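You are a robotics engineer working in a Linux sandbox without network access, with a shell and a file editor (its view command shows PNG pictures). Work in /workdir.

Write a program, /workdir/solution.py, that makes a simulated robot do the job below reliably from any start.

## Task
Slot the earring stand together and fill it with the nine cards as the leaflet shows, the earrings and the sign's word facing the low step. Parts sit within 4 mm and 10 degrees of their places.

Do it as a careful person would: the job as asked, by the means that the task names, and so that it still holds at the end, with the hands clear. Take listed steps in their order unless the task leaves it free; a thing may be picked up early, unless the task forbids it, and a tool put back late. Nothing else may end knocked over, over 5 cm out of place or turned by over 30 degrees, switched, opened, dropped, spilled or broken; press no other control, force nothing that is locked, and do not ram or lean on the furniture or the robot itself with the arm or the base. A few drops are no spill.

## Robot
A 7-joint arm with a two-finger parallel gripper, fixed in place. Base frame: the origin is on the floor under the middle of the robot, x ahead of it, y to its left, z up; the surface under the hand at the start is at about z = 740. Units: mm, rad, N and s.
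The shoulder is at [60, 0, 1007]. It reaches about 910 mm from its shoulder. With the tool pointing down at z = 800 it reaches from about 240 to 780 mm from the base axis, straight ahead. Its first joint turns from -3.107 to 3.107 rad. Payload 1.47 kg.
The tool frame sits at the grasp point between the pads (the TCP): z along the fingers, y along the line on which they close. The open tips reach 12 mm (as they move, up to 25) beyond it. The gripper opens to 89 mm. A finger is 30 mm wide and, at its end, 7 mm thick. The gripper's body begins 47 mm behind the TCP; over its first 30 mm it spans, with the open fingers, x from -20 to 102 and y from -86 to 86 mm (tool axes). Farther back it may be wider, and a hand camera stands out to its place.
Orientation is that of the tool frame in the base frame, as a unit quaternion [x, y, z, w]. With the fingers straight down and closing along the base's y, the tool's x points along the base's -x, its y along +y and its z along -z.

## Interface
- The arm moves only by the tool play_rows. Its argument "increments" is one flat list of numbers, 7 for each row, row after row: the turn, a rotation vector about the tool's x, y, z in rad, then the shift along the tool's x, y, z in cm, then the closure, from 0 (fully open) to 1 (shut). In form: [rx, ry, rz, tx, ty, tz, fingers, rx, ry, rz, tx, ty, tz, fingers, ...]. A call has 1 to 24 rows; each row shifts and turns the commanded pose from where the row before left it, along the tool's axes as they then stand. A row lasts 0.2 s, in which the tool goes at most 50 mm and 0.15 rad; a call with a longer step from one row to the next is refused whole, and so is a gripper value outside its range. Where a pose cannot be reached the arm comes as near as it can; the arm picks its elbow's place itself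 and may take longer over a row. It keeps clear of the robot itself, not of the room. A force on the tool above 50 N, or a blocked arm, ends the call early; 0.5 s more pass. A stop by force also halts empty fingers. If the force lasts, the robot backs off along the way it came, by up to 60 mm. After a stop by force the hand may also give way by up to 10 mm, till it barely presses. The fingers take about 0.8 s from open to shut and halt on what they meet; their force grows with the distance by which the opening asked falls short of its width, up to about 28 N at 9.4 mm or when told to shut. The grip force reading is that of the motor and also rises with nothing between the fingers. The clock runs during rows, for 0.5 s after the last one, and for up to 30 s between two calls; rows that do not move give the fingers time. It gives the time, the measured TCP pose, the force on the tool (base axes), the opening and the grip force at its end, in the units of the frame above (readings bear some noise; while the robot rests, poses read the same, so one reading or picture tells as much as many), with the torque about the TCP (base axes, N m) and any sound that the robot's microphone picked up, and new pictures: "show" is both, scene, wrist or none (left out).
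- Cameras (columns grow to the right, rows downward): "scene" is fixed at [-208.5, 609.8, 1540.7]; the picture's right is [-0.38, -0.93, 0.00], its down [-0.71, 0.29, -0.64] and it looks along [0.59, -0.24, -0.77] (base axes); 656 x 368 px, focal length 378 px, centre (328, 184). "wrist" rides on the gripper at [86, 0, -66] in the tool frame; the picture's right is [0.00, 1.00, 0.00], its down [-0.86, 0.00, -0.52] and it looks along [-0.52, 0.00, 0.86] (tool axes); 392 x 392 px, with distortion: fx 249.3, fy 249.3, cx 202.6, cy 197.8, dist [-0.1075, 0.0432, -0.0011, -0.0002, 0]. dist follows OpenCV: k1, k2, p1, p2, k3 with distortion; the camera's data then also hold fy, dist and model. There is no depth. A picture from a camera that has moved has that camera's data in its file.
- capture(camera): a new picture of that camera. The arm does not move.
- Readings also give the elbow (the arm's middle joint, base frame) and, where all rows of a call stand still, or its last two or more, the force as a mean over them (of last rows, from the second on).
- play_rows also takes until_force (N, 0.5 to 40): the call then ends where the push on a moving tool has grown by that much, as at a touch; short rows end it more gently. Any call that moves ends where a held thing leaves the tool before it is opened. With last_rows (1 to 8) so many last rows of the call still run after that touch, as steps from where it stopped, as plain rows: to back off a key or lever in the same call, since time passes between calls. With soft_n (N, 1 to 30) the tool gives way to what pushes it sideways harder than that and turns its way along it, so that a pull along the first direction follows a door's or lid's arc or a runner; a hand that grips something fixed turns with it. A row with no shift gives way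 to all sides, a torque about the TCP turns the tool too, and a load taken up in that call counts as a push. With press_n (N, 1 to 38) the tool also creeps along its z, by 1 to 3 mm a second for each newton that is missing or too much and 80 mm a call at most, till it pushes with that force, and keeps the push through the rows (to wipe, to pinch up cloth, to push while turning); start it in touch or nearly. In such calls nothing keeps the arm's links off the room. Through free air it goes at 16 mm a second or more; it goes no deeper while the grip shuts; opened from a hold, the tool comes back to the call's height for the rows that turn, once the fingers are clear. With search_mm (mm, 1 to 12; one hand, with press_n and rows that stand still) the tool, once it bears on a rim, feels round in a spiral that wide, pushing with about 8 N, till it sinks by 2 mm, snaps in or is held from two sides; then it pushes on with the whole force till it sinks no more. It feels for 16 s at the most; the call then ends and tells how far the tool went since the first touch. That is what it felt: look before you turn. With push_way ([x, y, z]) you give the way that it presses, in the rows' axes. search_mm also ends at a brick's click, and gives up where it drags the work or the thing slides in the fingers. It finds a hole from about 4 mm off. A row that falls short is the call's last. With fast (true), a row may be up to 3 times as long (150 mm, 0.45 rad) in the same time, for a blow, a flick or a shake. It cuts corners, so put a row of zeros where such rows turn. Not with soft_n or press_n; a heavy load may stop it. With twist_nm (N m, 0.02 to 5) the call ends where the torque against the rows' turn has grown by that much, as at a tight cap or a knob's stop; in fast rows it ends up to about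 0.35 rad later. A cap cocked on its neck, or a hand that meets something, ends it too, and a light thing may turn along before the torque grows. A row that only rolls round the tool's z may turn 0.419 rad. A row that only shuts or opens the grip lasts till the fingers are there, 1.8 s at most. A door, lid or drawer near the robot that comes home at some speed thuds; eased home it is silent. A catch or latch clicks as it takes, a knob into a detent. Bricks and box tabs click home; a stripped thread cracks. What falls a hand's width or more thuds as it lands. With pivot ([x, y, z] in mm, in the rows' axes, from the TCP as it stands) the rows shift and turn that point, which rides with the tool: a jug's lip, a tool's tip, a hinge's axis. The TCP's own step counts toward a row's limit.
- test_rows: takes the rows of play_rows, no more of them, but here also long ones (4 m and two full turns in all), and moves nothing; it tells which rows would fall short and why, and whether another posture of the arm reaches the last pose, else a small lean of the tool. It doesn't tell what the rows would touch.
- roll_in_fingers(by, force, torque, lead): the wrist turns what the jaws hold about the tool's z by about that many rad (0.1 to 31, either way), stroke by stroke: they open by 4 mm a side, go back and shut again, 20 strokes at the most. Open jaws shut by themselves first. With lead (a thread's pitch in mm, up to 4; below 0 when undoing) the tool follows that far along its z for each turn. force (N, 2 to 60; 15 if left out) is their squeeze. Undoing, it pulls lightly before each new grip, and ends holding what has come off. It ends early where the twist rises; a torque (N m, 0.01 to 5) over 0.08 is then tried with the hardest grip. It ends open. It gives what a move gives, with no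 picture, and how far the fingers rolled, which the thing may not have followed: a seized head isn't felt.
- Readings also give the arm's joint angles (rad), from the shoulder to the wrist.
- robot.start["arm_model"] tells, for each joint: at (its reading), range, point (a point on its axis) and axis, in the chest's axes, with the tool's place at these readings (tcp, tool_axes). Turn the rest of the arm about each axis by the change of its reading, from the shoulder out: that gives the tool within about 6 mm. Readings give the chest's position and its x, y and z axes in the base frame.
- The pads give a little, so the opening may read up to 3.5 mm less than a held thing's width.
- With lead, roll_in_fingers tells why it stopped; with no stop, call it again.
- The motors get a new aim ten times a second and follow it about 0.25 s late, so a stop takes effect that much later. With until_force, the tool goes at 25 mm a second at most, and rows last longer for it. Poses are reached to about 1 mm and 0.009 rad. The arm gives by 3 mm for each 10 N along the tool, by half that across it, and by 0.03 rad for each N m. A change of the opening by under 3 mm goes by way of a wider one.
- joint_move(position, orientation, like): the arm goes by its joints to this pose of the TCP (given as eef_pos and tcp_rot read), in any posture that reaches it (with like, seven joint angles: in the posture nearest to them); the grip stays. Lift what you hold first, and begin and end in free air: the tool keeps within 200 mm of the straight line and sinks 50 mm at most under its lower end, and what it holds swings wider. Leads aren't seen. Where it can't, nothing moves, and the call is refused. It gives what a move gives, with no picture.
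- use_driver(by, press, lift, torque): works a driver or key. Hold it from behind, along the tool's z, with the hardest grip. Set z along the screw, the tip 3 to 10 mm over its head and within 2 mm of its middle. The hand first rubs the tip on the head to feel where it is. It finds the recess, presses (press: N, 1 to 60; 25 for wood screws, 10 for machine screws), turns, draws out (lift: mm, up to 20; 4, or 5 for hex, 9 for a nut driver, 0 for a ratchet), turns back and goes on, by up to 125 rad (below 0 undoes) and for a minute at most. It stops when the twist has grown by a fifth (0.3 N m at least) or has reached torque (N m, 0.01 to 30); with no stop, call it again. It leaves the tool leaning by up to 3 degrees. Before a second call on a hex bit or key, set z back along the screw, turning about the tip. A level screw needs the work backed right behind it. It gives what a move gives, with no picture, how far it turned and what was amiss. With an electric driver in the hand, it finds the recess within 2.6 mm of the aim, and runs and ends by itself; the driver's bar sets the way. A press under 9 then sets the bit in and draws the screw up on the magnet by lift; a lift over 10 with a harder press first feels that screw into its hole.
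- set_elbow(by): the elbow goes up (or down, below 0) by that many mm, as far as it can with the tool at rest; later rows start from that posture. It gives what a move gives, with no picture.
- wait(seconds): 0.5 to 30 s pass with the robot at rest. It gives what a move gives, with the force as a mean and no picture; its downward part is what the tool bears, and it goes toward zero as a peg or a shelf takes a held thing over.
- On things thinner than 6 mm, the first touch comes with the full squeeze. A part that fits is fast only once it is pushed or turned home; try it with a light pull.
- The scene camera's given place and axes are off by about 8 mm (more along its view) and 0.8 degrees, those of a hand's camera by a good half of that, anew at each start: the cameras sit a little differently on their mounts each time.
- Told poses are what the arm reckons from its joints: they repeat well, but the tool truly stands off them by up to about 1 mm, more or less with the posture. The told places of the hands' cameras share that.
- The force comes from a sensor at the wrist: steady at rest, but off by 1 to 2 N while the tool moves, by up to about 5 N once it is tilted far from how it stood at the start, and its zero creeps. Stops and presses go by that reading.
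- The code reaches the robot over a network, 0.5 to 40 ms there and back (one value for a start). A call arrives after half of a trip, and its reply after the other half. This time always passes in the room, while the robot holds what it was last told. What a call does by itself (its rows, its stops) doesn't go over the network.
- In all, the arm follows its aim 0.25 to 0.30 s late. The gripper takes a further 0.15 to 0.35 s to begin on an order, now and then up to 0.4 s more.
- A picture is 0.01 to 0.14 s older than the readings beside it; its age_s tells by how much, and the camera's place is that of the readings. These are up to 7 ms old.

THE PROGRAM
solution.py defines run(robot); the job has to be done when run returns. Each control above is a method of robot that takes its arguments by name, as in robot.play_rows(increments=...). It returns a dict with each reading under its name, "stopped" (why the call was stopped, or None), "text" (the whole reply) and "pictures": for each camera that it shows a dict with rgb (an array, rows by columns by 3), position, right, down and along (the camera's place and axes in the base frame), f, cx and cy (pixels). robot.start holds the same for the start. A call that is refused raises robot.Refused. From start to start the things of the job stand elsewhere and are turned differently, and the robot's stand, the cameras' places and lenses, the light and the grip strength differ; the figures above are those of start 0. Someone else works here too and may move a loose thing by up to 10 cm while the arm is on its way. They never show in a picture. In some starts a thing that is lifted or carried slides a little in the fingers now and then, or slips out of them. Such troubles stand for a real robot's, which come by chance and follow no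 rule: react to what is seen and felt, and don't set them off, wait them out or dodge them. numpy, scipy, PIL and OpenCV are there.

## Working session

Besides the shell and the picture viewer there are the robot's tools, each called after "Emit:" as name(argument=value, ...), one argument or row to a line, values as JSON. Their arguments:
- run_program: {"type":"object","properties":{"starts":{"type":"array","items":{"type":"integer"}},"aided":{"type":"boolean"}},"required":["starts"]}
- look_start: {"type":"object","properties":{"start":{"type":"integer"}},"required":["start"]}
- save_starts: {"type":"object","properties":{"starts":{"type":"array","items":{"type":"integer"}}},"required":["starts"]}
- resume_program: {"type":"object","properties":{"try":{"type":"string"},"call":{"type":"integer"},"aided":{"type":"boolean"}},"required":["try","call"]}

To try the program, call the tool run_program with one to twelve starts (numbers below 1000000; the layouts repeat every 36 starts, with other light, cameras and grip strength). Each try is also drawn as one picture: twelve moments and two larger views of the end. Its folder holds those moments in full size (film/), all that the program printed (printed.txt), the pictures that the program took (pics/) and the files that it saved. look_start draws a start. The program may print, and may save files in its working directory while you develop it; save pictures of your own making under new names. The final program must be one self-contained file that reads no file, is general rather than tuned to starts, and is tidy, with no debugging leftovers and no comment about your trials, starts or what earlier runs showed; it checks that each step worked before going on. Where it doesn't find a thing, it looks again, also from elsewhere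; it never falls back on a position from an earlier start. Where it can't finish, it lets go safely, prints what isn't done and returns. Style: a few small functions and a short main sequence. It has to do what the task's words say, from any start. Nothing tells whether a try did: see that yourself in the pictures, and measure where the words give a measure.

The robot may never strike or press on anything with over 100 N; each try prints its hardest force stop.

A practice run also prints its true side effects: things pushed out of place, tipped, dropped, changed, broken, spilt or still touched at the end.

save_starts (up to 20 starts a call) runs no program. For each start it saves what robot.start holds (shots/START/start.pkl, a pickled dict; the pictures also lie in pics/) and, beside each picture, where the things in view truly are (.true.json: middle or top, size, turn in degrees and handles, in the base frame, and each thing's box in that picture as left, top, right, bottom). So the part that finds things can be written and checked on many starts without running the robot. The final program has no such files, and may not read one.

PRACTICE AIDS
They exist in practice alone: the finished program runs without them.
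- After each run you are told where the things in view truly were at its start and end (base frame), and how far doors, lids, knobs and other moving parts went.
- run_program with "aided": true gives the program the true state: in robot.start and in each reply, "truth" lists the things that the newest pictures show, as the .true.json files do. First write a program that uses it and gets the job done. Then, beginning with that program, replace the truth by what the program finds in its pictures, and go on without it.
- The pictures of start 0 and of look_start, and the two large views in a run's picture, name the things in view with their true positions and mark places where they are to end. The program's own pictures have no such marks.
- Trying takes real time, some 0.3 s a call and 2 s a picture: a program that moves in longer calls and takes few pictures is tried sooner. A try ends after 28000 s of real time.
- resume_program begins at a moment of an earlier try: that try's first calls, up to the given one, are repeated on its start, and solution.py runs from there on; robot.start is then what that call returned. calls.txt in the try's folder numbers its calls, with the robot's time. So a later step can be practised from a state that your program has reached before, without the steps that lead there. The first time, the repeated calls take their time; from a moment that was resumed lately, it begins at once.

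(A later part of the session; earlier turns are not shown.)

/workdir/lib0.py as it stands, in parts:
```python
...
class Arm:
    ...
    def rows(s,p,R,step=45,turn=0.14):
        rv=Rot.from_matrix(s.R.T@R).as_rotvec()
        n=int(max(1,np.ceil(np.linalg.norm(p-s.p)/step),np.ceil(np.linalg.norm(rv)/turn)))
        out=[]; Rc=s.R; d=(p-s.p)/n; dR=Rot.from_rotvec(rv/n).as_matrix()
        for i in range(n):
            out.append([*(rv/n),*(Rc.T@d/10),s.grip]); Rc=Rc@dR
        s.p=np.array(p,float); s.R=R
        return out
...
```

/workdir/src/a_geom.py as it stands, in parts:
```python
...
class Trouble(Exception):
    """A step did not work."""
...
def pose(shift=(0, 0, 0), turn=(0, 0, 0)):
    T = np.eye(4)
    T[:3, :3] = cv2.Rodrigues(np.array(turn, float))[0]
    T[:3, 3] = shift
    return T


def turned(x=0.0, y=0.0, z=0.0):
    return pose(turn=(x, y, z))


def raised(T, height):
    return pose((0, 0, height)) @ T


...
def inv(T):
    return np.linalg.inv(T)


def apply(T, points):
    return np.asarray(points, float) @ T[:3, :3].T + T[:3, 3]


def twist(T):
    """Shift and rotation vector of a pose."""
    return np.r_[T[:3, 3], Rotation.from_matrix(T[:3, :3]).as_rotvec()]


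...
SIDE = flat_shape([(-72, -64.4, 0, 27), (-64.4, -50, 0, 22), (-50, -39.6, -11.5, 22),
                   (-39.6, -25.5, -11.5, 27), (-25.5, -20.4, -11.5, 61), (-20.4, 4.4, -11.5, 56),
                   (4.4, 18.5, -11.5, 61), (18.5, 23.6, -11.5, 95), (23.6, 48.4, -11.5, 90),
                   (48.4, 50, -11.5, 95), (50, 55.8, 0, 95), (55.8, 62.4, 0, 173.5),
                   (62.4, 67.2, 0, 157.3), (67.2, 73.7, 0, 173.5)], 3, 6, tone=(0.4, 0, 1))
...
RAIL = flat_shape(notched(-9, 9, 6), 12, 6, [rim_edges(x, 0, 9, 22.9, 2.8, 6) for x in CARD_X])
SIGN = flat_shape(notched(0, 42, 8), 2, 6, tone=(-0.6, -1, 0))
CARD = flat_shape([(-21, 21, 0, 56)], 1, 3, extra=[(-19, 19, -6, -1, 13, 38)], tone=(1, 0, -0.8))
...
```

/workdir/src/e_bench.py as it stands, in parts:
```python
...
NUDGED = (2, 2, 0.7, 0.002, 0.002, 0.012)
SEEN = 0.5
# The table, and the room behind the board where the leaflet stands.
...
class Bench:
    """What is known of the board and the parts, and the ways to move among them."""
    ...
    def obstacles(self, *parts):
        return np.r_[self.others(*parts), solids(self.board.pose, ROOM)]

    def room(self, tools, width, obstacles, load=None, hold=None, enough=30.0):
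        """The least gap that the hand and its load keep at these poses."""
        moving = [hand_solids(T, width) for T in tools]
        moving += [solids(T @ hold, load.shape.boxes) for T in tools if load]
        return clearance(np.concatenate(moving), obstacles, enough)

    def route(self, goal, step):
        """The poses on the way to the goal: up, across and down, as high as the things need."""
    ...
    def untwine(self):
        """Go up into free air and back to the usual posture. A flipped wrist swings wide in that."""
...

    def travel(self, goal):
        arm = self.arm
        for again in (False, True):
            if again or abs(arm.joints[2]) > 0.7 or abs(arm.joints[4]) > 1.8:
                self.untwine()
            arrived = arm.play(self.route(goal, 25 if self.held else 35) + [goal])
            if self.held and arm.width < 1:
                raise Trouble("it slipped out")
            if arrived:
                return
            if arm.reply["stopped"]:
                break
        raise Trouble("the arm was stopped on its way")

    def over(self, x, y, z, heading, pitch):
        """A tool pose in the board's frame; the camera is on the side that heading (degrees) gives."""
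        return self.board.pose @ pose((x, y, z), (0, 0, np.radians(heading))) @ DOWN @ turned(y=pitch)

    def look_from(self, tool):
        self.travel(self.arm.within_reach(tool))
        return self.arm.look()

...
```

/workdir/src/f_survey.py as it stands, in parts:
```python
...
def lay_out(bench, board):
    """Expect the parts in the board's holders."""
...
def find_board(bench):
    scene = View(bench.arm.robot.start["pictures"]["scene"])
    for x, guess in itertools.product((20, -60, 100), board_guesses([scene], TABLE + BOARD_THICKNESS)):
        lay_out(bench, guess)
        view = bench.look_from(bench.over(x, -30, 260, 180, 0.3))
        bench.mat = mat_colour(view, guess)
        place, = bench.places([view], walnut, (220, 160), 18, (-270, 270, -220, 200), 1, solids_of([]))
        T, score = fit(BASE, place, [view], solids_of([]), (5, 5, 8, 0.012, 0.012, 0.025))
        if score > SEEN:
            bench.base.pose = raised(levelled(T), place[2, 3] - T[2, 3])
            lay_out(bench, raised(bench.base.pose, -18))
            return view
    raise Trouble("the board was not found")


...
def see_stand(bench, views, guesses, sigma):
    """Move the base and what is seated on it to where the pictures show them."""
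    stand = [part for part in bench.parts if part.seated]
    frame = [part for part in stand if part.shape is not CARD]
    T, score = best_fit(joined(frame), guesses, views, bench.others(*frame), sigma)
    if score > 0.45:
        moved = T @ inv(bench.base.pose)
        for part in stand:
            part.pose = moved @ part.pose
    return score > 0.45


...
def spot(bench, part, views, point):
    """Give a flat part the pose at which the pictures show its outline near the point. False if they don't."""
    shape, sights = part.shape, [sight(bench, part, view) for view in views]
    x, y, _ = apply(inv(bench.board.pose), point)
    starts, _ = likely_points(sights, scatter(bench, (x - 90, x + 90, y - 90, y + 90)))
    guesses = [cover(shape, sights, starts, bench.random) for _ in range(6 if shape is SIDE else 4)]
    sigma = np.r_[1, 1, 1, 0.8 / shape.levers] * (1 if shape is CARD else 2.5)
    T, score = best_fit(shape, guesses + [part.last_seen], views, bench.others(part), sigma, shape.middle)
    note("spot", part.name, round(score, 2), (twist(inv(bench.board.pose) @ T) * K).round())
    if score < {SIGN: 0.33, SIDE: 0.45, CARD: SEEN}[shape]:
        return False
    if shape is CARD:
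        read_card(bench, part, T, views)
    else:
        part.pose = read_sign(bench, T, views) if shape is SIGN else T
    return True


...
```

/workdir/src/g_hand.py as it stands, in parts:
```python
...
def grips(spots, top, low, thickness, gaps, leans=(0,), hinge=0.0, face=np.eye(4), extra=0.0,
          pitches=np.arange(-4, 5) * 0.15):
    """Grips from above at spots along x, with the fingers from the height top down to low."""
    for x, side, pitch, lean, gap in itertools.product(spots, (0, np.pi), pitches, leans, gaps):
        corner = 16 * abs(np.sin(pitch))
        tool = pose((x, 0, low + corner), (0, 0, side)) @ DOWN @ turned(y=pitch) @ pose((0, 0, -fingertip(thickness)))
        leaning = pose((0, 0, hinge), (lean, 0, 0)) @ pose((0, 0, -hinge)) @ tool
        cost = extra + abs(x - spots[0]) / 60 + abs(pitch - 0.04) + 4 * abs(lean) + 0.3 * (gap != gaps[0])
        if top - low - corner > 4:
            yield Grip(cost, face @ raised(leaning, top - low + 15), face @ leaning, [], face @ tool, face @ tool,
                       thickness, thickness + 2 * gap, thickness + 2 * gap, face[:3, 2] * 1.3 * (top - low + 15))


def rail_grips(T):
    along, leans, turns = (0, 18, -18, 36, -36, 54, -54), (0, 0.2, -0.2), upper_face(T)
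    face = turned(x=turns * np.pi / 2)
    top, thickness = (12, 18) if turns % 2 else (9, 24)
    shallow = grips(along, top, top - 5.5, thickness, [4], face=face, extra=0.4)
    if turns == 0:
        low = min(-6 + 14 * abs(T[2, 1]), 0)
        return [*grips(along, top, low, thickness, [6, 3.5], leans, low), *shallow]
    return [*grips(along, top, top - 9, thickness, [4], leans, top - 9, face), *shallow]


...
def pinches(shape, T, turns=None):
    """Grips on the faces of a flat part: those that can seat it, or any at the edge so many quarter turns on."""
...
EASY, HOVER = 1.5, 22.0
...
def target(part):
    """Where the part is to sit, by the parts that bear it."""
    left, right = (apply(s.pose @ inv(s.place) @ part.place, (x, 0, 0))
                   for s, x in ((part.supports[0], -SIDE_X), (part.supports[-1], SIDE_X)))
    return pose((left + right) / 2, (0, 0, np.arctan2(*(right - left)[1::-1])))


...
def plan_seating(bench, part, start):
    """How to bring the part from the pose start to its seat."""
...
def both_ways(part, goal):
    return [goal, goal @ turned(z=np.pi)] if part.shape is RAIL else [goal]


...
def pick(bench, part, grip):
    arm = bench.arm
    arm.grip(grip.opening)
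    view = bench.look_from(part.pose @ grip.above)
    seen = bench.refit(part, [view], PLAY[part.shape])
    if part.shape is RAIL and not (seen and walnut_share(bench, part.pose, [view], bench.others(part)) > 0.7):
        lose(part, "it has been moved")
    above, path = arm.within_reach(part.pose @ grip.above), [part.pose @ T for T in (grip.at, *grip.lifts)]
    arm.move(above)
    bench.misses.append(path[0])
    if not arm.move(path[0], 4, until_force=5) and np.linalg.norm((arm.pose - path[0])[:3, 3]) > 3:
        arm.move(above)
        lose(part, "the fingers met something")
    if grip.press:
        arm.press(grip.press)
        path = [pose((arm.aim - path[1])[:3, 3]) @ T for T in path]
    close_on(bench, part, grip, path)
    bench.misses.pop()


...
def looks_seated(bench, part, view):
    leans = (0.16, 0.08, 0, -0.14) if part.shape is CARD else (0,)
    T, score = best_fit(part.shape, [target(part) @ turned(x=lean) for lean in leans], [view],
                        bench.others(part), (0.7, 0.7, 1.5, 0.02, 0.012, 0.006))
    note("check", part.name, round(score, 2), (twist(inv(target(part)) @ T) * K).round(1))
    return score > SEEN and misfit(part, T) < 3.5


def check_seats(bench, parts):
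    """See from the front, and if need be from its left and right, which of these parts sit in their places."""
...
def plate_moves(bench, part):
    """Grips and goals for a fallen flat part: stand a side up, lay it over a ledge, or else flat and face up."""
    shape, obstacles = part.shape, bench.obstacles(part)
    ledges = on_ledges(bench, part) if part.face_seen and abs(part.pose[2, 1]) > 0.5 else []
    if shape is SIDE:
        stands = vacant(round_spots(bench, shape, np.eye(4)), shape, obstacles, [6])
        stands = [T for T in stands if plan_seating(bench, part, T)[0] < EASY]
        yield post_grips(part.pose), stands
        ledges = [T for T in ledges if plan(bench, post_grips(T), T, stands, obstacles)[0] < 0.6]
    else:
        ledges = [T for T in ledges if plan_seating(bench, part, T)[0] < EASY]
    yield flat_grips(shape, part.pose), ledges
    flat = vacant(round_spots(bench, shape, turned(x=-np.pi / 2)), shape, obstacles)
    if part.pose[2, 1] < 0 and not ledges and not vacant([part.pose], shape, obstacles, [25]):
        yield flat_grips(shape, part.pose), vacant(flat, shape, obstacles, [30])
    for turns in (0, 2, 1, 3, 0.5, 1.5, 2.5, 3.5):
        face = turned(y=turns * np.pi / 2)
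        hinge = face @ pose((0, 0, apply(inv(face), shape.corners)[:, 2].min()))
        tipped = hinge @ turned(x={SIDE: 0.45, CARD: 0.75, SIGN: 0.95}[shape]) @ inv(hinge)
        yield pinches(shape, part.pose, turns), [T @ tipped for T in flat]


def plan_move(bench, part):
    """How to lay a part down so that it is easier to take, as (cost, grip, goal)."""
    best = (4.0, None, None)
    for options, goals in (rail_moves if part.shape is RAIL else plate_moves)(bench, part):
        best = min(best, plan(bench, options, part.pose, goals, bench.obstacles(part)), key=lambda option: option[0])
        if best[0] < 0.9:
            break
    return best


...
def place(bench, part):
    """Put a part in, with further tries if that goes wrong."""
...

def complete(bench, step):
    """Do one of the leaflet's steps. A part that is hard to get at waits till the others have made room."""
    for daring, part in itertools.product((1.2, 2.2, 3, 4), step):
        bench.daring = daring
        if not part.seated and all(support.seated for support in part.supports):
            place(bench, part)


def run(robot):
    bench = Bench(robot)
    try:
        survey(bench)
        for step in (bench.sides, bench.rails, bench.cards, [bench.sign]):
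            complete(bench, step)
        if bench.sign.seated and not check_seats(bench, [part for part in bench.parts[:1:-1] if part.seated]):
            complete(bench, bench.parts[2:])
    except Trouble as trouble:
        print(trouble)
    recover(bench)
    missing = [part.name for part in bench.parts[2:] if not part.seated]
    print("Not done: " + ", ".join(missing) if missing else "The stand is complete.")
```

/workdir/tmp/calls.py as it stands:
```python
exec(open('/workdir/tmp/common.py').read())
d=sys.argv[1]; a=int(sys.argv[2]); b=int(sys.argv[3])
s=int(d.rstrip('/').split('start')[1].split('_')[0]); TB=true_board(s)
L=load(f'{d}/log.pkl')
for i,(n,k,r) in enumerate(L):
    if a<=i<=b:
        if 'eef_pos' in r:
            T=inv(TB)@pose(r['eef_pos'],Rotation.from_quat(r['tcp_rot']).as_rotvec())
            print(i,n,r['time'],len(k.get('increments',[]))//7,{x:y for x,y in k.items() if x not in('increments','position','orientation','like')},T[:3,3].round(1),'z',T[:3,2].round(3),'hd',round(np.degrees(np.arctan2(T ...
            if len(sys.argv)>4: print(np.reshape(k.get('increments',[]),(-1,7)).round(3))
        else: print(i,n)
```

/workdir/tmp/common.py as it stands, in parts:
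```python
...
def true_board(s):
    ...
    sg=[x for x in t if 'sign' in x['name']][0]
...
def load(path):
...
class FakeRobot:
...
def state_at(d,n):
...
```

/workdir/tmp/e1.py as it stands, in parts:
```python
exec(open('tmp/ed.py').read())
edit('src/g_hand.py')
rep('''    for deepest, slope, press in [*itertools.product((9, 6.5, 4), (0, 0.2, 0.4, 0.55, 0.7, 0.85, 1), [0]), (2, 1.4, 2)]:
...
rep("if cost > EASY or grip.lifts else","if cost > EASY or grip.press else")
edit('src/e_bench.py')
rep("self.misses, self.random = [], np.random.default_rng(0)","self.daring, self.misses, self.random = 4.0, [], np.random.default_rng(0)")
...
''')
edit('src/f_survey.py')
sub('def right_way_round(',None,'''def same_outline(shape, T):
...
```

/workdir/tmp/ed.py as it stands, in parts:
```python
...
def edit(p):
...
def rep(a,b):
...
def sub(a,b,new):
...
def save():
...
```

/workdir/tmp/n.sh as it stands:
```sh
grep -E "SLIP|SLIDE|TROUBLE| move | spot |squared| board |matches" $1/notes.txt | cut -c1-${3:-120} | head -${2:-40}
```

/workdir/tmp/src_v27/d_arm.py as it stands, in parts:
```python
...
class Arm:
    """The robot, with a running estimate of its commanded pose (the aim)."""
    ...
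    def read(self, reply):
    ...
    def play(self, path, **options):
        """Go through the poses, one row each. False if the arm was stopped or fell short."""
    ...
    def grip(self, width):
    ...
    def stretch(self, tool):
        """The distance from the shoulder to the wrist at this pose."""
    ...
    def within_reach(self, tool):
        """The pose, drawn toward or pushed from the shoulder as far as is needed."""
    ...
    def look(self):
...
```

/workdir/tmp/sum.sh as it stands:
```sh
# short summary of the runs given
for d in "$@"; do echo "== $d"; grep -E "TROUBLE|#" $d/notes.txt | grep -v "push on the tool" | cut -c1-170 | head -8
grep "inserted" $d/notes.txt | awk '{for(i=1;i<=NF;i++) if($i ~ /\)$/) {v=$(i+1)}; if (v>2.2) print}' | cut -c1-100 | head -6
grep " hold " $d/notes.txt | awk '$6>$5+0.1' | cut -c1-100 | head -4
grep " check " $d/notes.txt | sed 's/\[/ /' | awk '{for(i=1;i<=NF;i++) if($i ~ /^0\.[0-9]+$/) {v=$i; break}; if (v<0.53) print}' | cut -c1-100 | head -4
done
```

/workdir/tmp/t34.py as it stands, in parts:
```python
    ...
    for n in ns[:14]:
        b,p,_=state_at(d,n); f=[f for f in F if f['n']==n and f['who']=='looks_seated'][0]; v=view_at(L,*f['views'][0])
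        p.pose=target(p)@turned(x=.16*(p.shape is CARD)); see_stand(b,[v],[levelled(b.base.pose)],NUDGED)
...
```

```bash
cd /workdir && sed -i 's/state_at(d,n); f=/state_at(d,n-1); f=/' tmp/t34.py && (OMP_NUM_THREADS=1 python tmp/t34.py 032_start121 032_start101 032_start135 032_start108 032_start125 > tmp/o1.txt &) ; cat > tmp/t35.py <<'E'
# t35.py DIR n : the state and why plans fail
exec(open('/workdir/tmp/common.py').read())
d='runs/'+sys.argv[1]
for n in map(int,sys.argv[2:]):
    b,p,n0=state_at(d,n); B=inv(b.board.pose)
    print('--',n0,p.name,'shoulder',apply(B,b.arm.shoulder).round(),'span',round(b.arm.span))
    for q in b.parts[1:]:
        if q.shape is not CARD or q is p: print('  ',q.name,None if q.pose is None else (twist(B@q.pose)*K).round(1),q.seated)
    if p.pose is None: continue
    opts=rail_grips(p.pose) if p.shape is RAIL else list(pinches(p.shape,p.pose)); ob=b.obstacles(p); rows=[]
    for g in opts:
        for goal in both_ways(p,target(p)):
            t=[p.pose@g.above,p.pose@g.at]; l=[goal@g.held,raised(goal@g.held,30)]
            r=[min(map(b.arm.spare_reach,t)),b.room(t,g.opening,ob,enough=3),min(map(b.arm.spare_reach,l)),b.room(l,g.release,ob,enough=3)]
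            rows.append((g.cost+max(4-r[0],0)+max(4-r[2],0)+max(2.5-r[1],0)+max(2.5-r[3],0),g.cost,*r,*g.held[:3,3],g.held[0,2],g.held[0,0],g.opening))
    for r in sorted(rows)[:5]: print(np.round(r,2))
E
OMP_NUM_THREADS=1 python tmp/t35.py 032_start135 245; OMP_NUM_THREADS=1 python tmp/t35.py 032_start116 89 258
```

```text
-- 243 sign shoulder [ 147. -623.  254.] span 649
   base [ 0.2 -0.5 17.6  0.1  0.2  0.2] True
   left side [-84.7  -1.1  18.    0.3   0.2  90.2] True
   right side [85.3 -0.2 17.2  0.1  0.  90.2] True
   low rail [  0.5 -52.8  42.6  -0.1   0.1   0.2] True
   middle rail [ 0.8 -8.4 76.8 -0.1  0.   0.2] True
   top rail [  0.2  35.2 111.    0.2  -0.    0.3] True
   sign [-240.3   65.1   -0.1    0.    -0.    -0. ] False
[ 1.14  1.14  4.46  3.    8.14  3.   -4.42 -0.   45.89 -0.56 -0.83 24.  ]
[ 1.22  1.22  4.46  3.    8.14  3.   -4.42  0.   45.89 -0.56  0.83 24.  ]
[ 1.42  1.42 18.73  3.    8.14  3.   -4.42 -0.   45.89 -0.56 -0.83 24.  ]
[ 1.44  1.44  4.46  3.    8.14  3.   -4.42 -0.   45.89 -0.56 -0.83 10.  ]
[ 1.5   1.5  18.73  3.    8.14  3.   -4.42  0.   45.89 -0.56  0.83 24.  ]
-- 89 middle rail shoulder [ 148. -522.  254.] span 649
   base [ 0.1 -0.7 17.6  0.  -0.1 -0.1] True
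   left side [-85.3  -1.1  16.9   0.2   0.3  89.9] True
   right side [85.2 -0.5 17.8 -0.  -0.1 89.8] True
   low rail [ -0.4 -52.   41.9   0.    0.   -0.1] True
   middle rail [ 245.3 -106.3    9.4    0.     0.     0.1] False
   top rail [268.5 -71.4   8.9   0.    0.    0.4] False
   sign [-240.4   65.2   -0.1    0.2   -0.    -0.1] False
[  2.6    0.34 181.57   0.24 175.9    3.     0.     0.    18.42   0.     1.    31.  ]
[  2.6    0.34 181.57   0.24 175.9    3.     0.     0.    18.42   0.     1.    31.  ]
[  2.6    0.34 181.57   0.24 175.9    3.    -0.    -0.    18.42   0.    -1.    31.  ]
[  2.6    0.34 181.57   0.24 175.9    3.    -0.    -0.    18.42   0.    -1.    31.  ]
[  2.67   0.41 187.85   0.24 162.95   3.     3.65  -0.    20.53  -0.15  -0.99  31.  ]
-- 240 middle rail shoulder [ 148. -522.  254.] span 649
   base [ 0.1 -0.2 17.7  0.2 -0.   0. ] True
   left side [-85.3  -0.6  17.2   0.3   0.2  90. ] True
   right side [85.1 -0.1 17.8  0.2 -0.2 90. ] True
   low rail [ -0.3 -51.6  41.9   0.2   0.1  -0. ] True
   middle rail [ 244.9 -125.4    8.6    0.     0.    -0. ] False
   top rail [  0.2  35.1 110.5   0.    0.   -0. ] True
   sign [-240.4   65.2   -0.1    0.2   -0.    -0.1] False
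[  3.09   0.44 163.57   3.   173.21  -0.15  -0.    -0.    27.92   0.    -1.    32.  ]
[  3.09   0.44 163.57   3.   173.21  -0.15   0.     0.    27.92   0.     1.    32.  ]
[  3.09   0.44 163.57   3.   173.21  -0.15  -0.    -0.    27.92   0.    -1.    32.  ]
[  3.09   0.44 163.57   3.   173.21  -0.15   0.     0.    27.92   0.     1.    32.  ]
[  3.39   0.74 159.7    3.   168.17  -0.15 -18.    -0.    27.92   0.    -1.    32.  ]
```

```bash
cd /workdir && cat > tmp/t36.py <<'E'
exec(open('/workdir/tmp/common.py').read())
for d in sys.argv[1:]:
    if 'out of reach' not in open(d+'/notes.txt').read(): continue
    L=load(d+'/log.pkl'); seen=set()
    if 'arm_model' not in L[0][2]: L[0][2]['arm_model']=pickle.load(open(glob.glob('runs/0*_start'+d.split('start')[1])[0]+'/log.pkl','rb'))[2].get('arm_model') or AM
    AM=L[0][2]['arm_model']; arm=Arm(FakeRobot(L[0][2]))
    for i,(n,k,r) in enumerate(L):
        if 'out of reach' in r.get('text',''):
            arm.read(r); T=arm.pose; w=T[:3,3]-arm.wrist_back*T[:3,2]-arm.shoulder
            key=tuple((w/15).round())
            if key in seen: continue
            seen.add(key); l=[l for l in r['text'].split('\n') if 'out of reach' in l][0]
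            print(d[5:],i,'wrist r,z',round(np.hypot(*w[:2])),round(w[2]),'stretch',round(arm.stretch(T)),'z',T[2,2].round(2),np.round(arm.joints,1),l[48:190])
E
OMP_NUM_THREADS=1 python tmp/t36.py runs/032* runs/028* runs/029* runs/03[01]* runs/02[4567]*; python tmp/calls.py runs/032_start116 393 452 | cut -c1-150 | grep -v capture; cat tmp/o1.txt
```

```text
032_start116 449 wrist r,z 488 66 stretch 417 z -0.89 [ 2.3  0.3 -0.5  2.1 -0.5  0.6  3.1] row 16 (row 16: the arm would meet the robot's body; short by 6.0 mm and 0.0 rad)
032_start116 452 wrist r,z 491 93 stretch 424 z -0.89 [ 2.3  0.3 -0.5  2.1 -0.5  0.7  3.1] row 5 (row 5: the arm would meet the robot's body; short by 15.0 mm and 0.0 rad)
032_start116 461 wrist r,z 489 69 stretch 418 z -0.89 [ 2.3  0.3 -0.5  2.1 -0.5  0.6  3.1] row 16 (row 16: the arm would meet the robot's body; short by 9.0 mm and 0.0 rad)
032_start116 536 wrist r,z 494 99 stretch 427 z -0.89 [ 2.3  0.3 -0.5  2.1 -0.5  0.7  3.1] row 5 (row 5: the arm would meet the robot's body; short by 19.0 mm and 0.0 rad)
029_start67 363 wrist r,z 587 -8 stretch 526 z -0.1 [ 1.8  1.5  0.6  0.4  1.  -1.1 -2.1] row 11 (row 11: the arm is stretched; short by 8.0 mm and 0.087 rad)
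029_start67 368 wrist r,z 586 37 stretch 526 z -0.1 [ 1.8  1.4  0.5  0.4  1.1 -1.1 -2.1] row 3 (row 3: the arm is stretched; short by 8.0 mm and 0.07 rad)
029_start67 372 wrist r,z 583 72 stretch 526 z -0.09 [ 1.9  1.3  0.2  0.5  1.4 -1.1 -2.1] row 5 (row 5: the arm is stretched; short by 9.0 mm and 0.0 rad)
029_start67 379 wrist r,z 483 211 stretch 461 z -0.62 [ 0.8  1.   1.6  1.4  1.6 -1.  -3.1] row 14 (row 14: joint 7 at its end (1 is at the shoulder); short by 7.0 mm and 0.087 rad)
029_start67 411 wrist r,z 553 170 stretch 507 z -0.78 [ 1.7  1.1 -0.9  0.4 -2.  -1.2  2. ] row 2 (row 2: the arm is stretched; short by 2.0 mm and 0.087 rad)
031_start66 125 wrist r,z 544 192 stretch 507 z -0.87 [ 0.8  1.  -0.   0.5 -2.6 -1.7  3. ] row 11 (row 11: joint 6 at its end (1 is at the shoulder); short by 0.0 mm and 0.087 rad)
031_start66 156 wrist r,z 564 216 stretch 538 z -0.97 [ 3.1 -0.9 -1.6  1.6 -0.7  1.5 -0. ] row 12 (row 12: joint 1 at its end (1 is at the shoulder); short by 2.0 mm and 0.052 rad)
031_start66 236 wrist r,z 545 191 stretch 507 z -0.87 [ 0.8  1.1  0.   0.5 -2.7 -1.7  3. ] row 11 (row 11: joint 6, 7 at its end (1 is at the shoulder); short by 1.0 mm and 0.07 rad)
024_start34 370 wrist r,z 542 20 stretch 489 z -0.76 [-0.3  1.   0.2  1.2  3.1 -1.6 -1.1] row 22 (row 22: joint 5, 6 at its end (1 is at the shoulder); short by 10.0 mm and 0.07 rad)
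024_start34 378 wrist r,z 310 215 stretch 329 z -0.97 [ 2.5 -1.2 -1.1  2.2  2.4 -1.7 -3.1] row 19 (row 19: joint 6, 7 at its end (1 is at the shoulder); short by 1.0 mm and 0.087 rad)
024_start34 379 wrist r,z 309 223 stretch 333 z -0.97 [ 2.6 -1.2 -1.1  2.2  2.4 -1.7 -3.1] row 2 (row 2: joint 6, 7 at its end (1 is at the shoulder); short by 10.0 mm and 0.0 rad)
394 play_rows 1024.0 5 {} [  54.9 -141.5   83.9] z [-0.477  0.07  -0.876] hd -105.5 F [0.2, -0.1, 0.1] M [0.04, 0.02, 0.02] w 28.4 0.0 
395 play_rows 1025.4 4 {} [  54.4 -141.1  144. ] z [-0.477  0.07  -0.876] hd -105.5 F [0.4, -0.1, 0.1] M [0.03, 0.04, 0.03] w 28.4 0.0 
396 joint_move 1026.4 0 {} [  54.7 -141.1  144.1] z [-0.48   0.069 -0.875] hd -105.5 F [0.3, -0.1, -0.1] M [0.03, 0.04, 0.03] w 28.4 0.1 
397 play_rows 1031.8 24 {} [  37.6 -163.   143.6] z [ 0.052  0.085 -0.995] hd 129.4 F [0.5, 0.0, 0.2] M [0.0, 0.07, 0.0] w 28.4 0.0 
398 play_rows 1036.5 21 {} [  25.4 -177.    51.5] z [-0.122  0.126 -0.985] hd 44.9 F [0.2, 0.1, 0.4] M [0.0, 0.03, 0.02] w 28.4 0.0 
400 play_rows 1037.5 2 {} [  25.2 -176.9   51.7] z [-0.121  0.127 -0.985] hd 45.0 F [0.2, 0.0, 0.1] M [0.02, 0.02, 0.01] w 28.4 0.0 
401 play_rows 1039.5 7 {'until_force': 5} [  22.8 -174.7   30.9] z [-0.122  0.118 -0.986] hd 44.4 F [0.4, 0.1, 0.3] M [0.0, 0.06, 0.03] w 28.4 0.0 
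402 play_rows 1042.4 12 {'press_n': 2} [  23.1 -174.4   28.3] z [-0.122  0.12  -0.985] hd 44.6 F [0.2, 0.2, 1.0] M [0.02, 0.03, 0.02] w 28.4 0.2 
403 play_rows 1044.5 5 {} [  23.7 -172.9   32.1] z [-0.132  0.13  -0.983] hd 44.4 F [1.0, -3.5, 9.6] M [0.33, 0.07, 0.01] w 12.0 27.6 
404 play_rows 1049.2 10 {'until_force': 12} [ -17.8 -133.6   95.1] z [-0.125  0.114 -0.986] hd 44.9 F [0.5, 0.0, 0.0] M [0.03, 0.06, 0.02] w 2.0 24.3 
405 play_rows 1050.9 6 {'until_force': 15} [ -15.2 -135.6  115.3] z [-0.125  0.114 -0.986] hd 44.8 F [0.4, 0.1, 0.1] M [0.0, 0.06, 0.02] w 2.0 24.0 
406 play_rows 1056.2 24 {} [   7.9 -139.4  115.1] z [ 0.167  0.406 -0.898] hd 158.1 F [0.4, 0.0, 0.2] M [0.03, 0.08, 0.02] w 0.0 22.5 
407 play_rows 1057.1 18 {} [   8.1 -139.6  114.8] z [ 0.163  0.411 -0.897] hd 159.0 F [0.3, 0.4, 0.1] M [0.0, 0.03, 0.0] w 0.0 22.4 stopped in row 2: 
408 play_rows 1058.8 6 {} [   7.6 -139.5  160.6] z [ 0.161  0.411 -0.897] hd 159.2 F [0.4, 0.3, 0.1] M [0.0, 0.06, 0.0] w 0.0 22.9 
409 play_rows 1061.3 5 {} [   7.8 -139.5  160.5] z [ 0.161  0.411 -0.897] hd 159.2 F [0.3, 0.2, 0.1] M [0.02, 0.06, 0.01] w 88.8 0.0 
410 play_rows 1066.7 24 {} [  -3.3 -189.4  230.2] z [ 0.002 -0.001 -1.   ] hd -120.1 F [0.5, 0.1, 0.2] M [0.0, 0.07, 0.0] w 88.8 0.1 
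412 play_rows 1071.1 19 {} [  27.1 -119.3  260.4] z [-0.434 -0.002 -0.901] hd -179.7 F [0.2, -0.2, 0.1] M [0.02, 0.02, 0.01] w 88.8 0.1 
414 play_rows 1073.2 2 {} [  27.1 -119.3  260.4] z [-0.434 -0.002 -0.901] hd -179.7 F [0.4, -0.2, 0.1] M [0.03, 0.04, 0.02] w 88.8 0.0 
415 joint_move 1075.0 0 {} [  27.1 -119.   260.9] z [-0.43  -0.001 -0.903] hd -180.0 F [0.5, -0.1, 0.2] M [0.02, 0.04, 0.03] w 88.8 0.0 
416 play_rows 1079.6 20 {} [  -2.1 -159.9  260.5] z [-0.008  0.437 -0.899] hd 90.3 F [0.4, 0.2, 0.2] M [0.01, 0.07, 0.02] w 88.8 0.0 
418 play_rows 1083.9 13 {} [  11.  -186.   102.2] z [ 0.001  0.127 -0.992] hd 90.0 F [0.5, 0.1, 0.2] M [0.0, 0.07, 0.02] w 88.8 0.1 
420 play_rows 1084.9 2 {} [  11.1 -186.   102.4] z [ 0.001  0.127 -0.992] hd 90.0 F [0.4, 0.1, 0.1] M [0.01, 0.06, 0.02] w 88.8 0.1 
421 joint_move 1086.7 0 {} [  11.5 -186.   101.9] z [-0.004  0.127 -0.992] hd 90.0 F [0.5, 0.1, 0.1] M [0.0, 0.07, 0.02] w 88.8 0.1 
422 play_rows 1092.0 24 {} [  21.1 -161.   136.3] z [ 0.067  0.111 -0.992] hd -157.1 F [0.4, 0.2, 0.3] M [-0.02, 0.07, 0.01] w 88.8 0.0 
423 play_rows 1093.2 3 {} [  21.4 -160.5  106. ] z [ 0.064  0.114 -0.991] hd -156.5 F [0.5, 0.1, 0.2] M [0.0, 0.08, 0.01] w 88.8 0.1 
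425 play_rows 1098.0 21 {} [  59.  -148.3   92.6] z [-0.48   0.068 -0.875] hd -105.3 F [0.3, -0.3, 0.0] M [0.06, 0.03, 0.01] w 88.8 0.0 
427 play_rows 1113.8 5 {} [  58.9 -148.3   92.7] z [-0.48   0.068 -0.875] hd -105.3 F [0.4, -0.2, 0.1] M [0.04, 0.04, 0.03] w 37.6 0.0 
428 play_rows 1114.7 2 {} [  58.9 -148.3   92.7] z [-0.48   0.068 -0.875] hd -105.3 F [0.4, -0.2, 0.0] M [0.04, 0.05, 0.04] w 37.6 0.1 
429 joint_move 1115.5 0 {} [  58.9 -148.3   92.6] z [-0.48   0.068 -0.875] hd -105.3 F [0.5, -0.2, 0.1] M [0.04, 0.05, 0.04] w 37.6 0.1 
430 play_rows 1119.4 17 {} [   4.7 -145.4   58.3] z [ 0.004 -0.015 -1.   ] hd -146.0 F [0.4, 0.0, 0.0] M [0.01, 0.05, 0.01] w 37.6 0.1 
432 play_rows 1120.4 2 {} [   5.7 -144.8   57.5] z [-0.003 -0.003 -1.   ] hd -146.0 F [0.3, -0.1, 0.0] M [0.03, 0.04, 0.0] w 37.6 0.2 
433 play_rows 1122.8 9 {'until_force': 5} [   5.2 -145.2   28.2] z [-0.011 -0.006 -1.   ] hd -145.9 F [0.4, 0.0, 0.2] M [0.01, 0.06, 0.01] w 37.6 0.1 
434 play_rows 1124.9 5 {} [   5.2 -145.2   28.3] z [-0.011 -0.006 -1.   ] hd -145.9 F [0.4, 0.1, 0.4] M [0.01, 0.05, 0.01] w 16.4 27.9 
435 play_rows 1126.8 7 {'until_force': 15} [   5.3 -145.1   47.7] z [-0.011 -0.006 -1.   ] hd -145.9 F [0.3, 0.0, -0.2] M [0.02, 0.03, 0.0] w 16.4 27.
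436 play_rows 1128.8 7 {} [   5.9 -145.6  197.8] z [-0.012 -0.002 -1.   ] hd -145.6 F [0.5, 0.1, -0.1] M [0.01, 0.07, 0.0] w 16.4 27.8 
437 joint_move 1130.6 0 {} [   5.8 -145.7  197.6] z [-0.01 -0.   -1.  ] hd -145.8 F [0.6, 0.0, 0.0] M [0.01, 0.09, 0.01] w 16.4 28.2 
438 play_rows 1135.5 22 {} [-252.  -154.2   56.8] z [-0.002 -0.001 -1.   ] hd -179.9 F [0.5, -0.1, -0.1] M [0.04, 0.06, 0.01] w 16.4 27.3 
439 play_rows 1138.3 10 {'until_force': 2.5} [-252.2 -154.1   41.8] z [-0.002 -0.001 -1.   ] hd -179.9 F [0.4, -0.4, 0.7] M [0.04, 0.05, 0.01] w 16.4 
440 play_rows 1140.5 5 {} [-252.2 -154.1   41.8] z [-0.002 -0.001 -1.   ] hd -179.9 F [0.4, -0.2, -0.1] M [0.04, 0.05, 0.01] w 37.6 0.0 
441 play_rows 1142.2 6 {} [-252.4 -153.6   80.6] z [-0.004  0.    -1.   ] hd -179.9 F [0.3, -0.2, -0.5] M [0.05, 0.03, 0.0] w 37.6 0.0 
442 play_rows 1144.5 5 {} [-252.4 -153.6   80.5] z [-0.002 -0.001 -1.   ] hd -179.9 F [0.3, -0.1, -0.3] M [0.04, 0.04, 0.0] w 88.8 0.1 
443 play_rows 1149.3 21 {} [-251.7 -183.6  102.3] z [-0.003  0.129 -0.992] hd 90.1 F [0.4, -0.1, -0.2] M [0.04, 0.05, 0.02] w 88.8 0.0 
445 play_rows 1154.7 24 {} [-242.2 -158.9  105.7] z [ 0.064  0.109 -0.992] hd -156.7 F [0.4, 0.0, -0.2] M [0.03, 0.04, 0.01] w 88.8 0.1 
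446 play_rows 1155.4 1 {} [-242.2 -158.9  105.7] z [ 0.064  0.109 -0.992] hd -156.7 F [0.4, -0.1, -0.3] M [0.04, 0.05, 0.02] w 88.8 0.0 
448 play_rows 1160.8 24 {} [-262.  -179.7  106. ] z [-0.25   0.049 -0.967] hd 75.6 F [0.2, -0.1, -0.1] M [0.03, 0.03, 0.02] w 88.8 0.1 
449 play_rows 1164.6 18 {} [-275.1 -193.4  100.6] z [ 0.058  0.446 -0.893] hd -4.0 F [0.3, -0.1, 0.0] M [0.06, 0.03, 0.03] w 88.8 0.0 
450 play_rows 1165.7 3 {} [-275.6 -193.3  130.3] z [ 0.058  0.446 -0.893] hd -4.0 F [0.2, 0.0, -0.5] M [0.06, 0.0, 0.02] w 88.8 0.1 
451 joint_move 1166.5 0 {} [-275.4 -193.9  130.4] z [ 0.06   0.447 -0.893] hd -4.0 F [0.2, -0.2, -0.3] M [0.08, 0.01, 0.03] w 88.8 0.0 
452 play_rows 1168.1 8 {} [-275.7 -193.2  127.7] z [ 0.07   0.446 -0.892] hd -5.5 F [0.4, 0.0, -0.2] M [0.06, 0.05, 0.04] w 88.8 0.0 
runs/032_start121 {'pos': [0.73, 0.75, 0.76, 0.78], 'side': [0.07], 'rail': [0.24, 0.27, 0.29, 0.39], 'card': [0.44, 0.48, 0.5, 0.58], 'sign': [0.24, 0.24, 0.3]}
runs/032_start101 {'pos': [0.64, 0.64, 0.65, 0.66], 'side': [0.04], 'rail': [0.14, 0.19, 0.24, 0.25], 'card': [0.33, 0.36, 0.39, 0.39], 'sign': [0.14, 0.18, 0.22]}
runs/032_start135 {'pos': [0.69, 0.73, 0.73, 0.74], 'side': [0.05], 'rail': [0.21, 0.22, 0.28, 0.29], 'card': [0.41, 0.41, 0.42, 0.62], 'sign': [0.23, 0.27, 0.3]}
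```

```bash
cd /workdir && python - <<'E'
exec(open('tmp/ed.py').read())
edit('src/e_bench.py')
rep('SEEN = 0.5','SEEN = 0.45')
sub('    def travel(self','    def over(','''    def approach(self, goal):
        """Go to the goal, or as near as the joints allow. False if the arm fell short."""
        arm = self.arm
        for again in (False, True):
            if again or abs(arm.joints[2]) > 0.7 or abs(arm.joints[4]) > 1.8:
                self.untwine()
            arrived = arm.play(self.route(goal, 25 if self.held else 35) + [goal])
            if self.held and arm.width < 1:
                raise Trouble("it slipped out")
            if arm.reply["stopped"]:
                raise Trouble("the arm was stopped on its way")
            if arrived:
                return True
        return False

    def travel(self, goal):
        if not self.approach(goal):
            raise Trouble("the arm fell short")

''')
rep('''        self.travel(self.arm.within_reach(tool))
        return self.arm.look()''','''        self.approach(self.arm.within_reach(tool))
        return self.arm.look()''')
edit('src/f_survey.py')
rep('''    if score > 0.45:
        moved''','''    if score > SEEN:
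        moved''')
rep('return score > 0.45','return score > SEEN')
rep('{SIGN: 0.33, SIDE: 0.45, CARD: SEEN}','{SIGN: 0.33, SIDE: SEEN, CARD: 0.5}')
edit('src/g_hand.py')
rep('0.3 * (gap != gaps[0])','0.3 * gaps.index(gap)')
rep('(0, 18, -18, 36, -36, 54, -54), (0, 0.2','(0, 18, -18, 36, -36, 54, -54, 78, -78, 100, -100), (0, 0.2')
rep('thickness, [4], face=face, extra=0.4)','thickness, [4, 2], face=face, extra=0.4)')
rep('[6, 3.5], leans','[6, 3.5, 1.8], leans')
rep('thickness, [4], leans, top - 9','thickness, [4, 2], leans, top - 9')
rep('pitches=np.arange(-4, 5) * 0.15','pitches=np.arange(-5, 6) * 0.15')
rep('''    arm.grip(grip.opening)
    view = bench.look_from(part.pose @ grip.above)
''','''    arm.grip(grip.opening)
    bench.misses.append(part.pose @ grip.at)
    bench.travel(arm.within_reach(part.pose @ grip.above))
    view = arm.look()
''')
rep('''    bench.misses.append(path[0])
''','')
rep('''        yield pinches(shape, part.pose, turns), [T @ tipped for T in flat]''','''        yield ([replace(grip, cost=grip.cost + 1.2) for grip in pinches(shape, part.pose, turns)],
               [T @ tipped for T in flat])''')
rep('''        if best[0] < 0.9:
            break''','''        if best[0] < (0.9 if part.shape is RAIL else EASY):
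            break''')
rep('ledges = [T for T in ledges if plan_seating(bench, part, T)[0] < EASY]','ledges = [T for T in ledges if plan_seating(bench, part, T)[0] < 2 * EASY]')
sub('def complete(','def run(','''def complete(bench, step):
    """Do one of the leaflet's steps. A part that is hard to get at waits till the others have made room."""
    for daring, part in itertools.product((1.2, 2.6, 3.3, 4), step):
        bench.daring = daring
        if not part.seated and all(support.seated for support in part.supports):
            place(bench, part)
    if not all(part.seated for part in step):
        raise Trouble("The work can't go on.")


''')
rep('''        for step in (bench.sides, bench.rails, bench.cards, [bench.sign]):
            complete(bench, step)
        if bench.sign.seated and not check_seats(bench, [part for part in bench.parts[:1:-1] if part.seated]):''',
'''        for step in (bench.sides, *([rail] for rail in bench.rails), bench.cards, [bench.sign]):
            complete(bench, step)
        if not check_seats(bench, bench.parts[:1:-1]):''')
save()
E
cat > tmp/t37.py <<'E'
# plan the standard parts in every layout, with the shoulder shifted too
exec(open('/workdir/tmp/common.py').read())
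def fresh(s,shift=(0,0)):
    b=Bench(FakeRobot(pickle.load(open(f'shots/{s}/start.pkl','rb')))); B=true_board(s)@pose((*shift,0)); b.base.pose=raised(B,18); lay_out(b,B)
    P=[c.pose for c in b.cards]
    for c,i in zip(b.cards,[0,8,4,5,2,6,7,3,1]): c.pose=P[i]
    return b
if __name__=='__main__':
  seen=set()
  for s in range(36):
    b=fresh(s); key=tuple((apply(inv(b.board.pose),b.arm.shoulder)[:2]/20).round())
    if key in seen: continue
    seen.add(key); out=[]; t=time.time()
    for p in b.parts[2:]:
        if p.shape is not RAIL: out.append(plan_seating(b,p,p.pose)[0])
        p.pose=target(p)@turned(x=.16*(p.shape is CARD)); p.seated=True
    print(s,apply(inv(b.board.pose),b.arm.shoulder).round(),np.round(out,1),round(time.time()-t,1),flush=True)
E
OMP_NUM_THREADS=1 python tmp/t37.py; OMP_NUM_THREADS=1 python tmp/t35.py 032_start116 89 | tail -3
```

```text
0 [  97. -572.  255.] [0.1 0.3 0.1 0.1 0.1 0.1 0.1 0.1 0.1 0.1 0.1 0.3] 0.1
1 [  97. -623.  255.] [0.3 0.4 0.1 0.1 0.1 0.1 0.1 0.1 0.1 0.1 0.1 1.8] 0.4
2 [ 205. -505.  255.] [0.1 0.1 0.1 0.1 0.1 0.1 0.1 0.1 0.1 0.1 0.1 0.2] 0.1
3 [ 147. -523.  255.] [0.1 0.1 0.1 0.1 0.1 0.1 0.1 0.1 0.1 0.1 0.1 0.1] 0.1
7 [  97. -523.  255.] [0.1 0.1 0.1 0.1 0.1 0.1 0.1 0.1 0.1 0.1 0.1 0.1] 0.2
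10 [ 197. -573.  255.] [0.1 0.1 0.1 0.1 0.1 0.1 0.1 0.1 0.1 0.1 0.1 0.7] 0.2
11 [  47. -573.  255.] [0.1 0.3 0.1 0.1 0.1 0.1 0.1 0.1 0.1 0.1 0.1 0.1] 0.2
12 [  48. -523.  255.] [0.1 0.1 0.1 0.1 0.1 0.1 0.1 0.1 0.1 0.1 0.1 0.1] 0.2
14 [ 147. -622.  255.] [0.3 0.4 0.1 0.1 0.1 0.1 0.1 0.1 0.1 0.1 0.3 2.1] 0.4
19 [  47. -472.  255.] [0.1 0.1 0.1 0.1 0.1 0.1 0.1 0.1 0.1 0.1 0.1 0.1] 0.1
21 [ 198. -522.  255.] [0.1 0.1 0.1 0.1 0.1 0.1 0.1 0.1 0.1 0.1 0.1 0.3] 0.2
22 [  97. -473.  255.] [0.1 0.1 0.1 0.1 0.1 0.1 0.1 0.1 0.1 0.1 0.1 0.1] 0.2
23 [ 147. -472.  255.] [0.1 0.1 0.1 0.1 0.1 0.1 0.1 0.1 0.1 0.1 0.1 0.1] 0.2
29 [ 148. -573.  255.] [0.1 0.1 0.1 0.1 0.1 0.1 0.1 0.1 0.1 0.1 0.1 0.4] 0.1
34 [ 155. -455.  255.] [0.1 0.1 0.1 0.1 0.1 0.1 0.1 0.1 0.1 0.1 0.1 0.1] 0.1
[  1.49   0.64 181.57   1.65 175.9    3.     0.     0.    18.42   0.     1.    27.6 ]
[  1.49   0.64 181.57   1.65 175.9    3.     0.     0.    18.42   0.     1.    27.6 ]
[  1.5    0.74 182.25   1.74 173.46   3.     0.     0.    27.92   0.     1.    28.  ]
```

```bash
cd /workdir && sh tmp/sum.sh runs/032_start{101,108,114,121,125,135} 2>&1 | cut -c1-130; for s in 114 121; do sh tmp/n.sh runs/032_start$s 14; done
```

```text
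== runs/032_start101
283 check middle rail 0.49   0.3 -0.1 -0.5  0.9 -0.1 -0.1]
== runs/032_start108
== runs/032_start114
121 TROUBLE there is no room to grip it
128 TROUBLE there is no room to grip it
264    # play_rows 622.9 ['stopped in row 7: the held thing left the tool; the commanded pose is now the measured one']
264 TROUBLE it slipped out
43 inserted left side (0, 0) 6.5 [1.1 1.9 1.4]
323 inserted yellow bar (0, 0) 3.1 [-0.1 -0.5  1. ]
== runs/032_start121
249    # play_rows 577.2 ['stopped in row 2: the held thing left the tool; the commanded pose is now the measured one']
249 TROUBLE it slipped out
167 inserted teal disc (0, 0) 5.7 [-0.2  0.   0.8]
== runs/032_start125
39 inserted left side (0, 0) 4.6 [1.1 2.  1.3]
== runs/032_start135
245 TROUBLE there is no room to grip it
273 TROUBLE there is no room to grip it
283 TROUBLE there is no room to grip it
293 TROUBLE there is no room to grip it
46 squared [ 0.8  1.3 -0.5]
121 TROUBLE there is no room to grip it
128 TROUBLE there is no room to grip it
135 move top rail 0.44 24 0 [ 245. -150.   10.    0.    0.    0.]
264 TROUBLE it slipped out
270 board 0.81 [-0.2  0.1 -0.2 -0.  -0.   0.1]
279 spot teal bar 0.65 [-251.  -50.   62.   -1.  179.   17.]
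279 matches teal bar [0.47 0.   0.   0.34] [0.  0.3 0.  0.  0.  0.4 0.5 0.  0. ] [ 0.29  0.36 -0.1   0.06]
99 move top rail 0.74 18 0 [  -0. -125.   15.    0.   55.  171.]
170 squared [-0.1 -0.5  4.9]
249 TROUBLE it slipped out
255 board 0.83 [ 0.2 -0.3  0.3 -0.1  0.   0. ]
266 spot teal bar 0.41 [-249.  -43.   30.    9.   -0.    1.]
276 spot teal bar 0.46 [-250.  174.  -12.  -85.   57.  -80.]
291 spot teal bar 0.71 [-249.  -49.   61.   -0. -179.  -17.]
291 matches teal bar [0.52 0.   0.   0.38] [0.  0.4 0.  0.  0.  0.5 0.5 0.  0. ] [ 0.24  0.43 -0.1   0.19]
```

```bash
cd /workdir && grep -E "votes" runs/032_start121/notes.txt; python tmp/calls.py runs/032_start121 250 280 | grep capt | tr '\n' ' '; python tmp/show.py 1.3 3 032s121:260 :263 :266 :271 :273 :276 2>&1 | tail -1
```

```text
257 votes 1.42 [-230.  148.   19.]
269 votes 1.55 [-171.  128.   64.]
279 votes 1.56 [-248.  -45.   46.]
253 capture 255 capture 257 capture 259 capture 262 capture 266 capture 269 capture 271 capture 273 capture 276 capture 279 capture KeyError: 'wrist'
```

```bash
cd /workdir && python tmp/show.py 1.3 3 032s121:253 :255 :257 :259 :262 :266 2>&1 | tail -1
```

```text
(no output)
```

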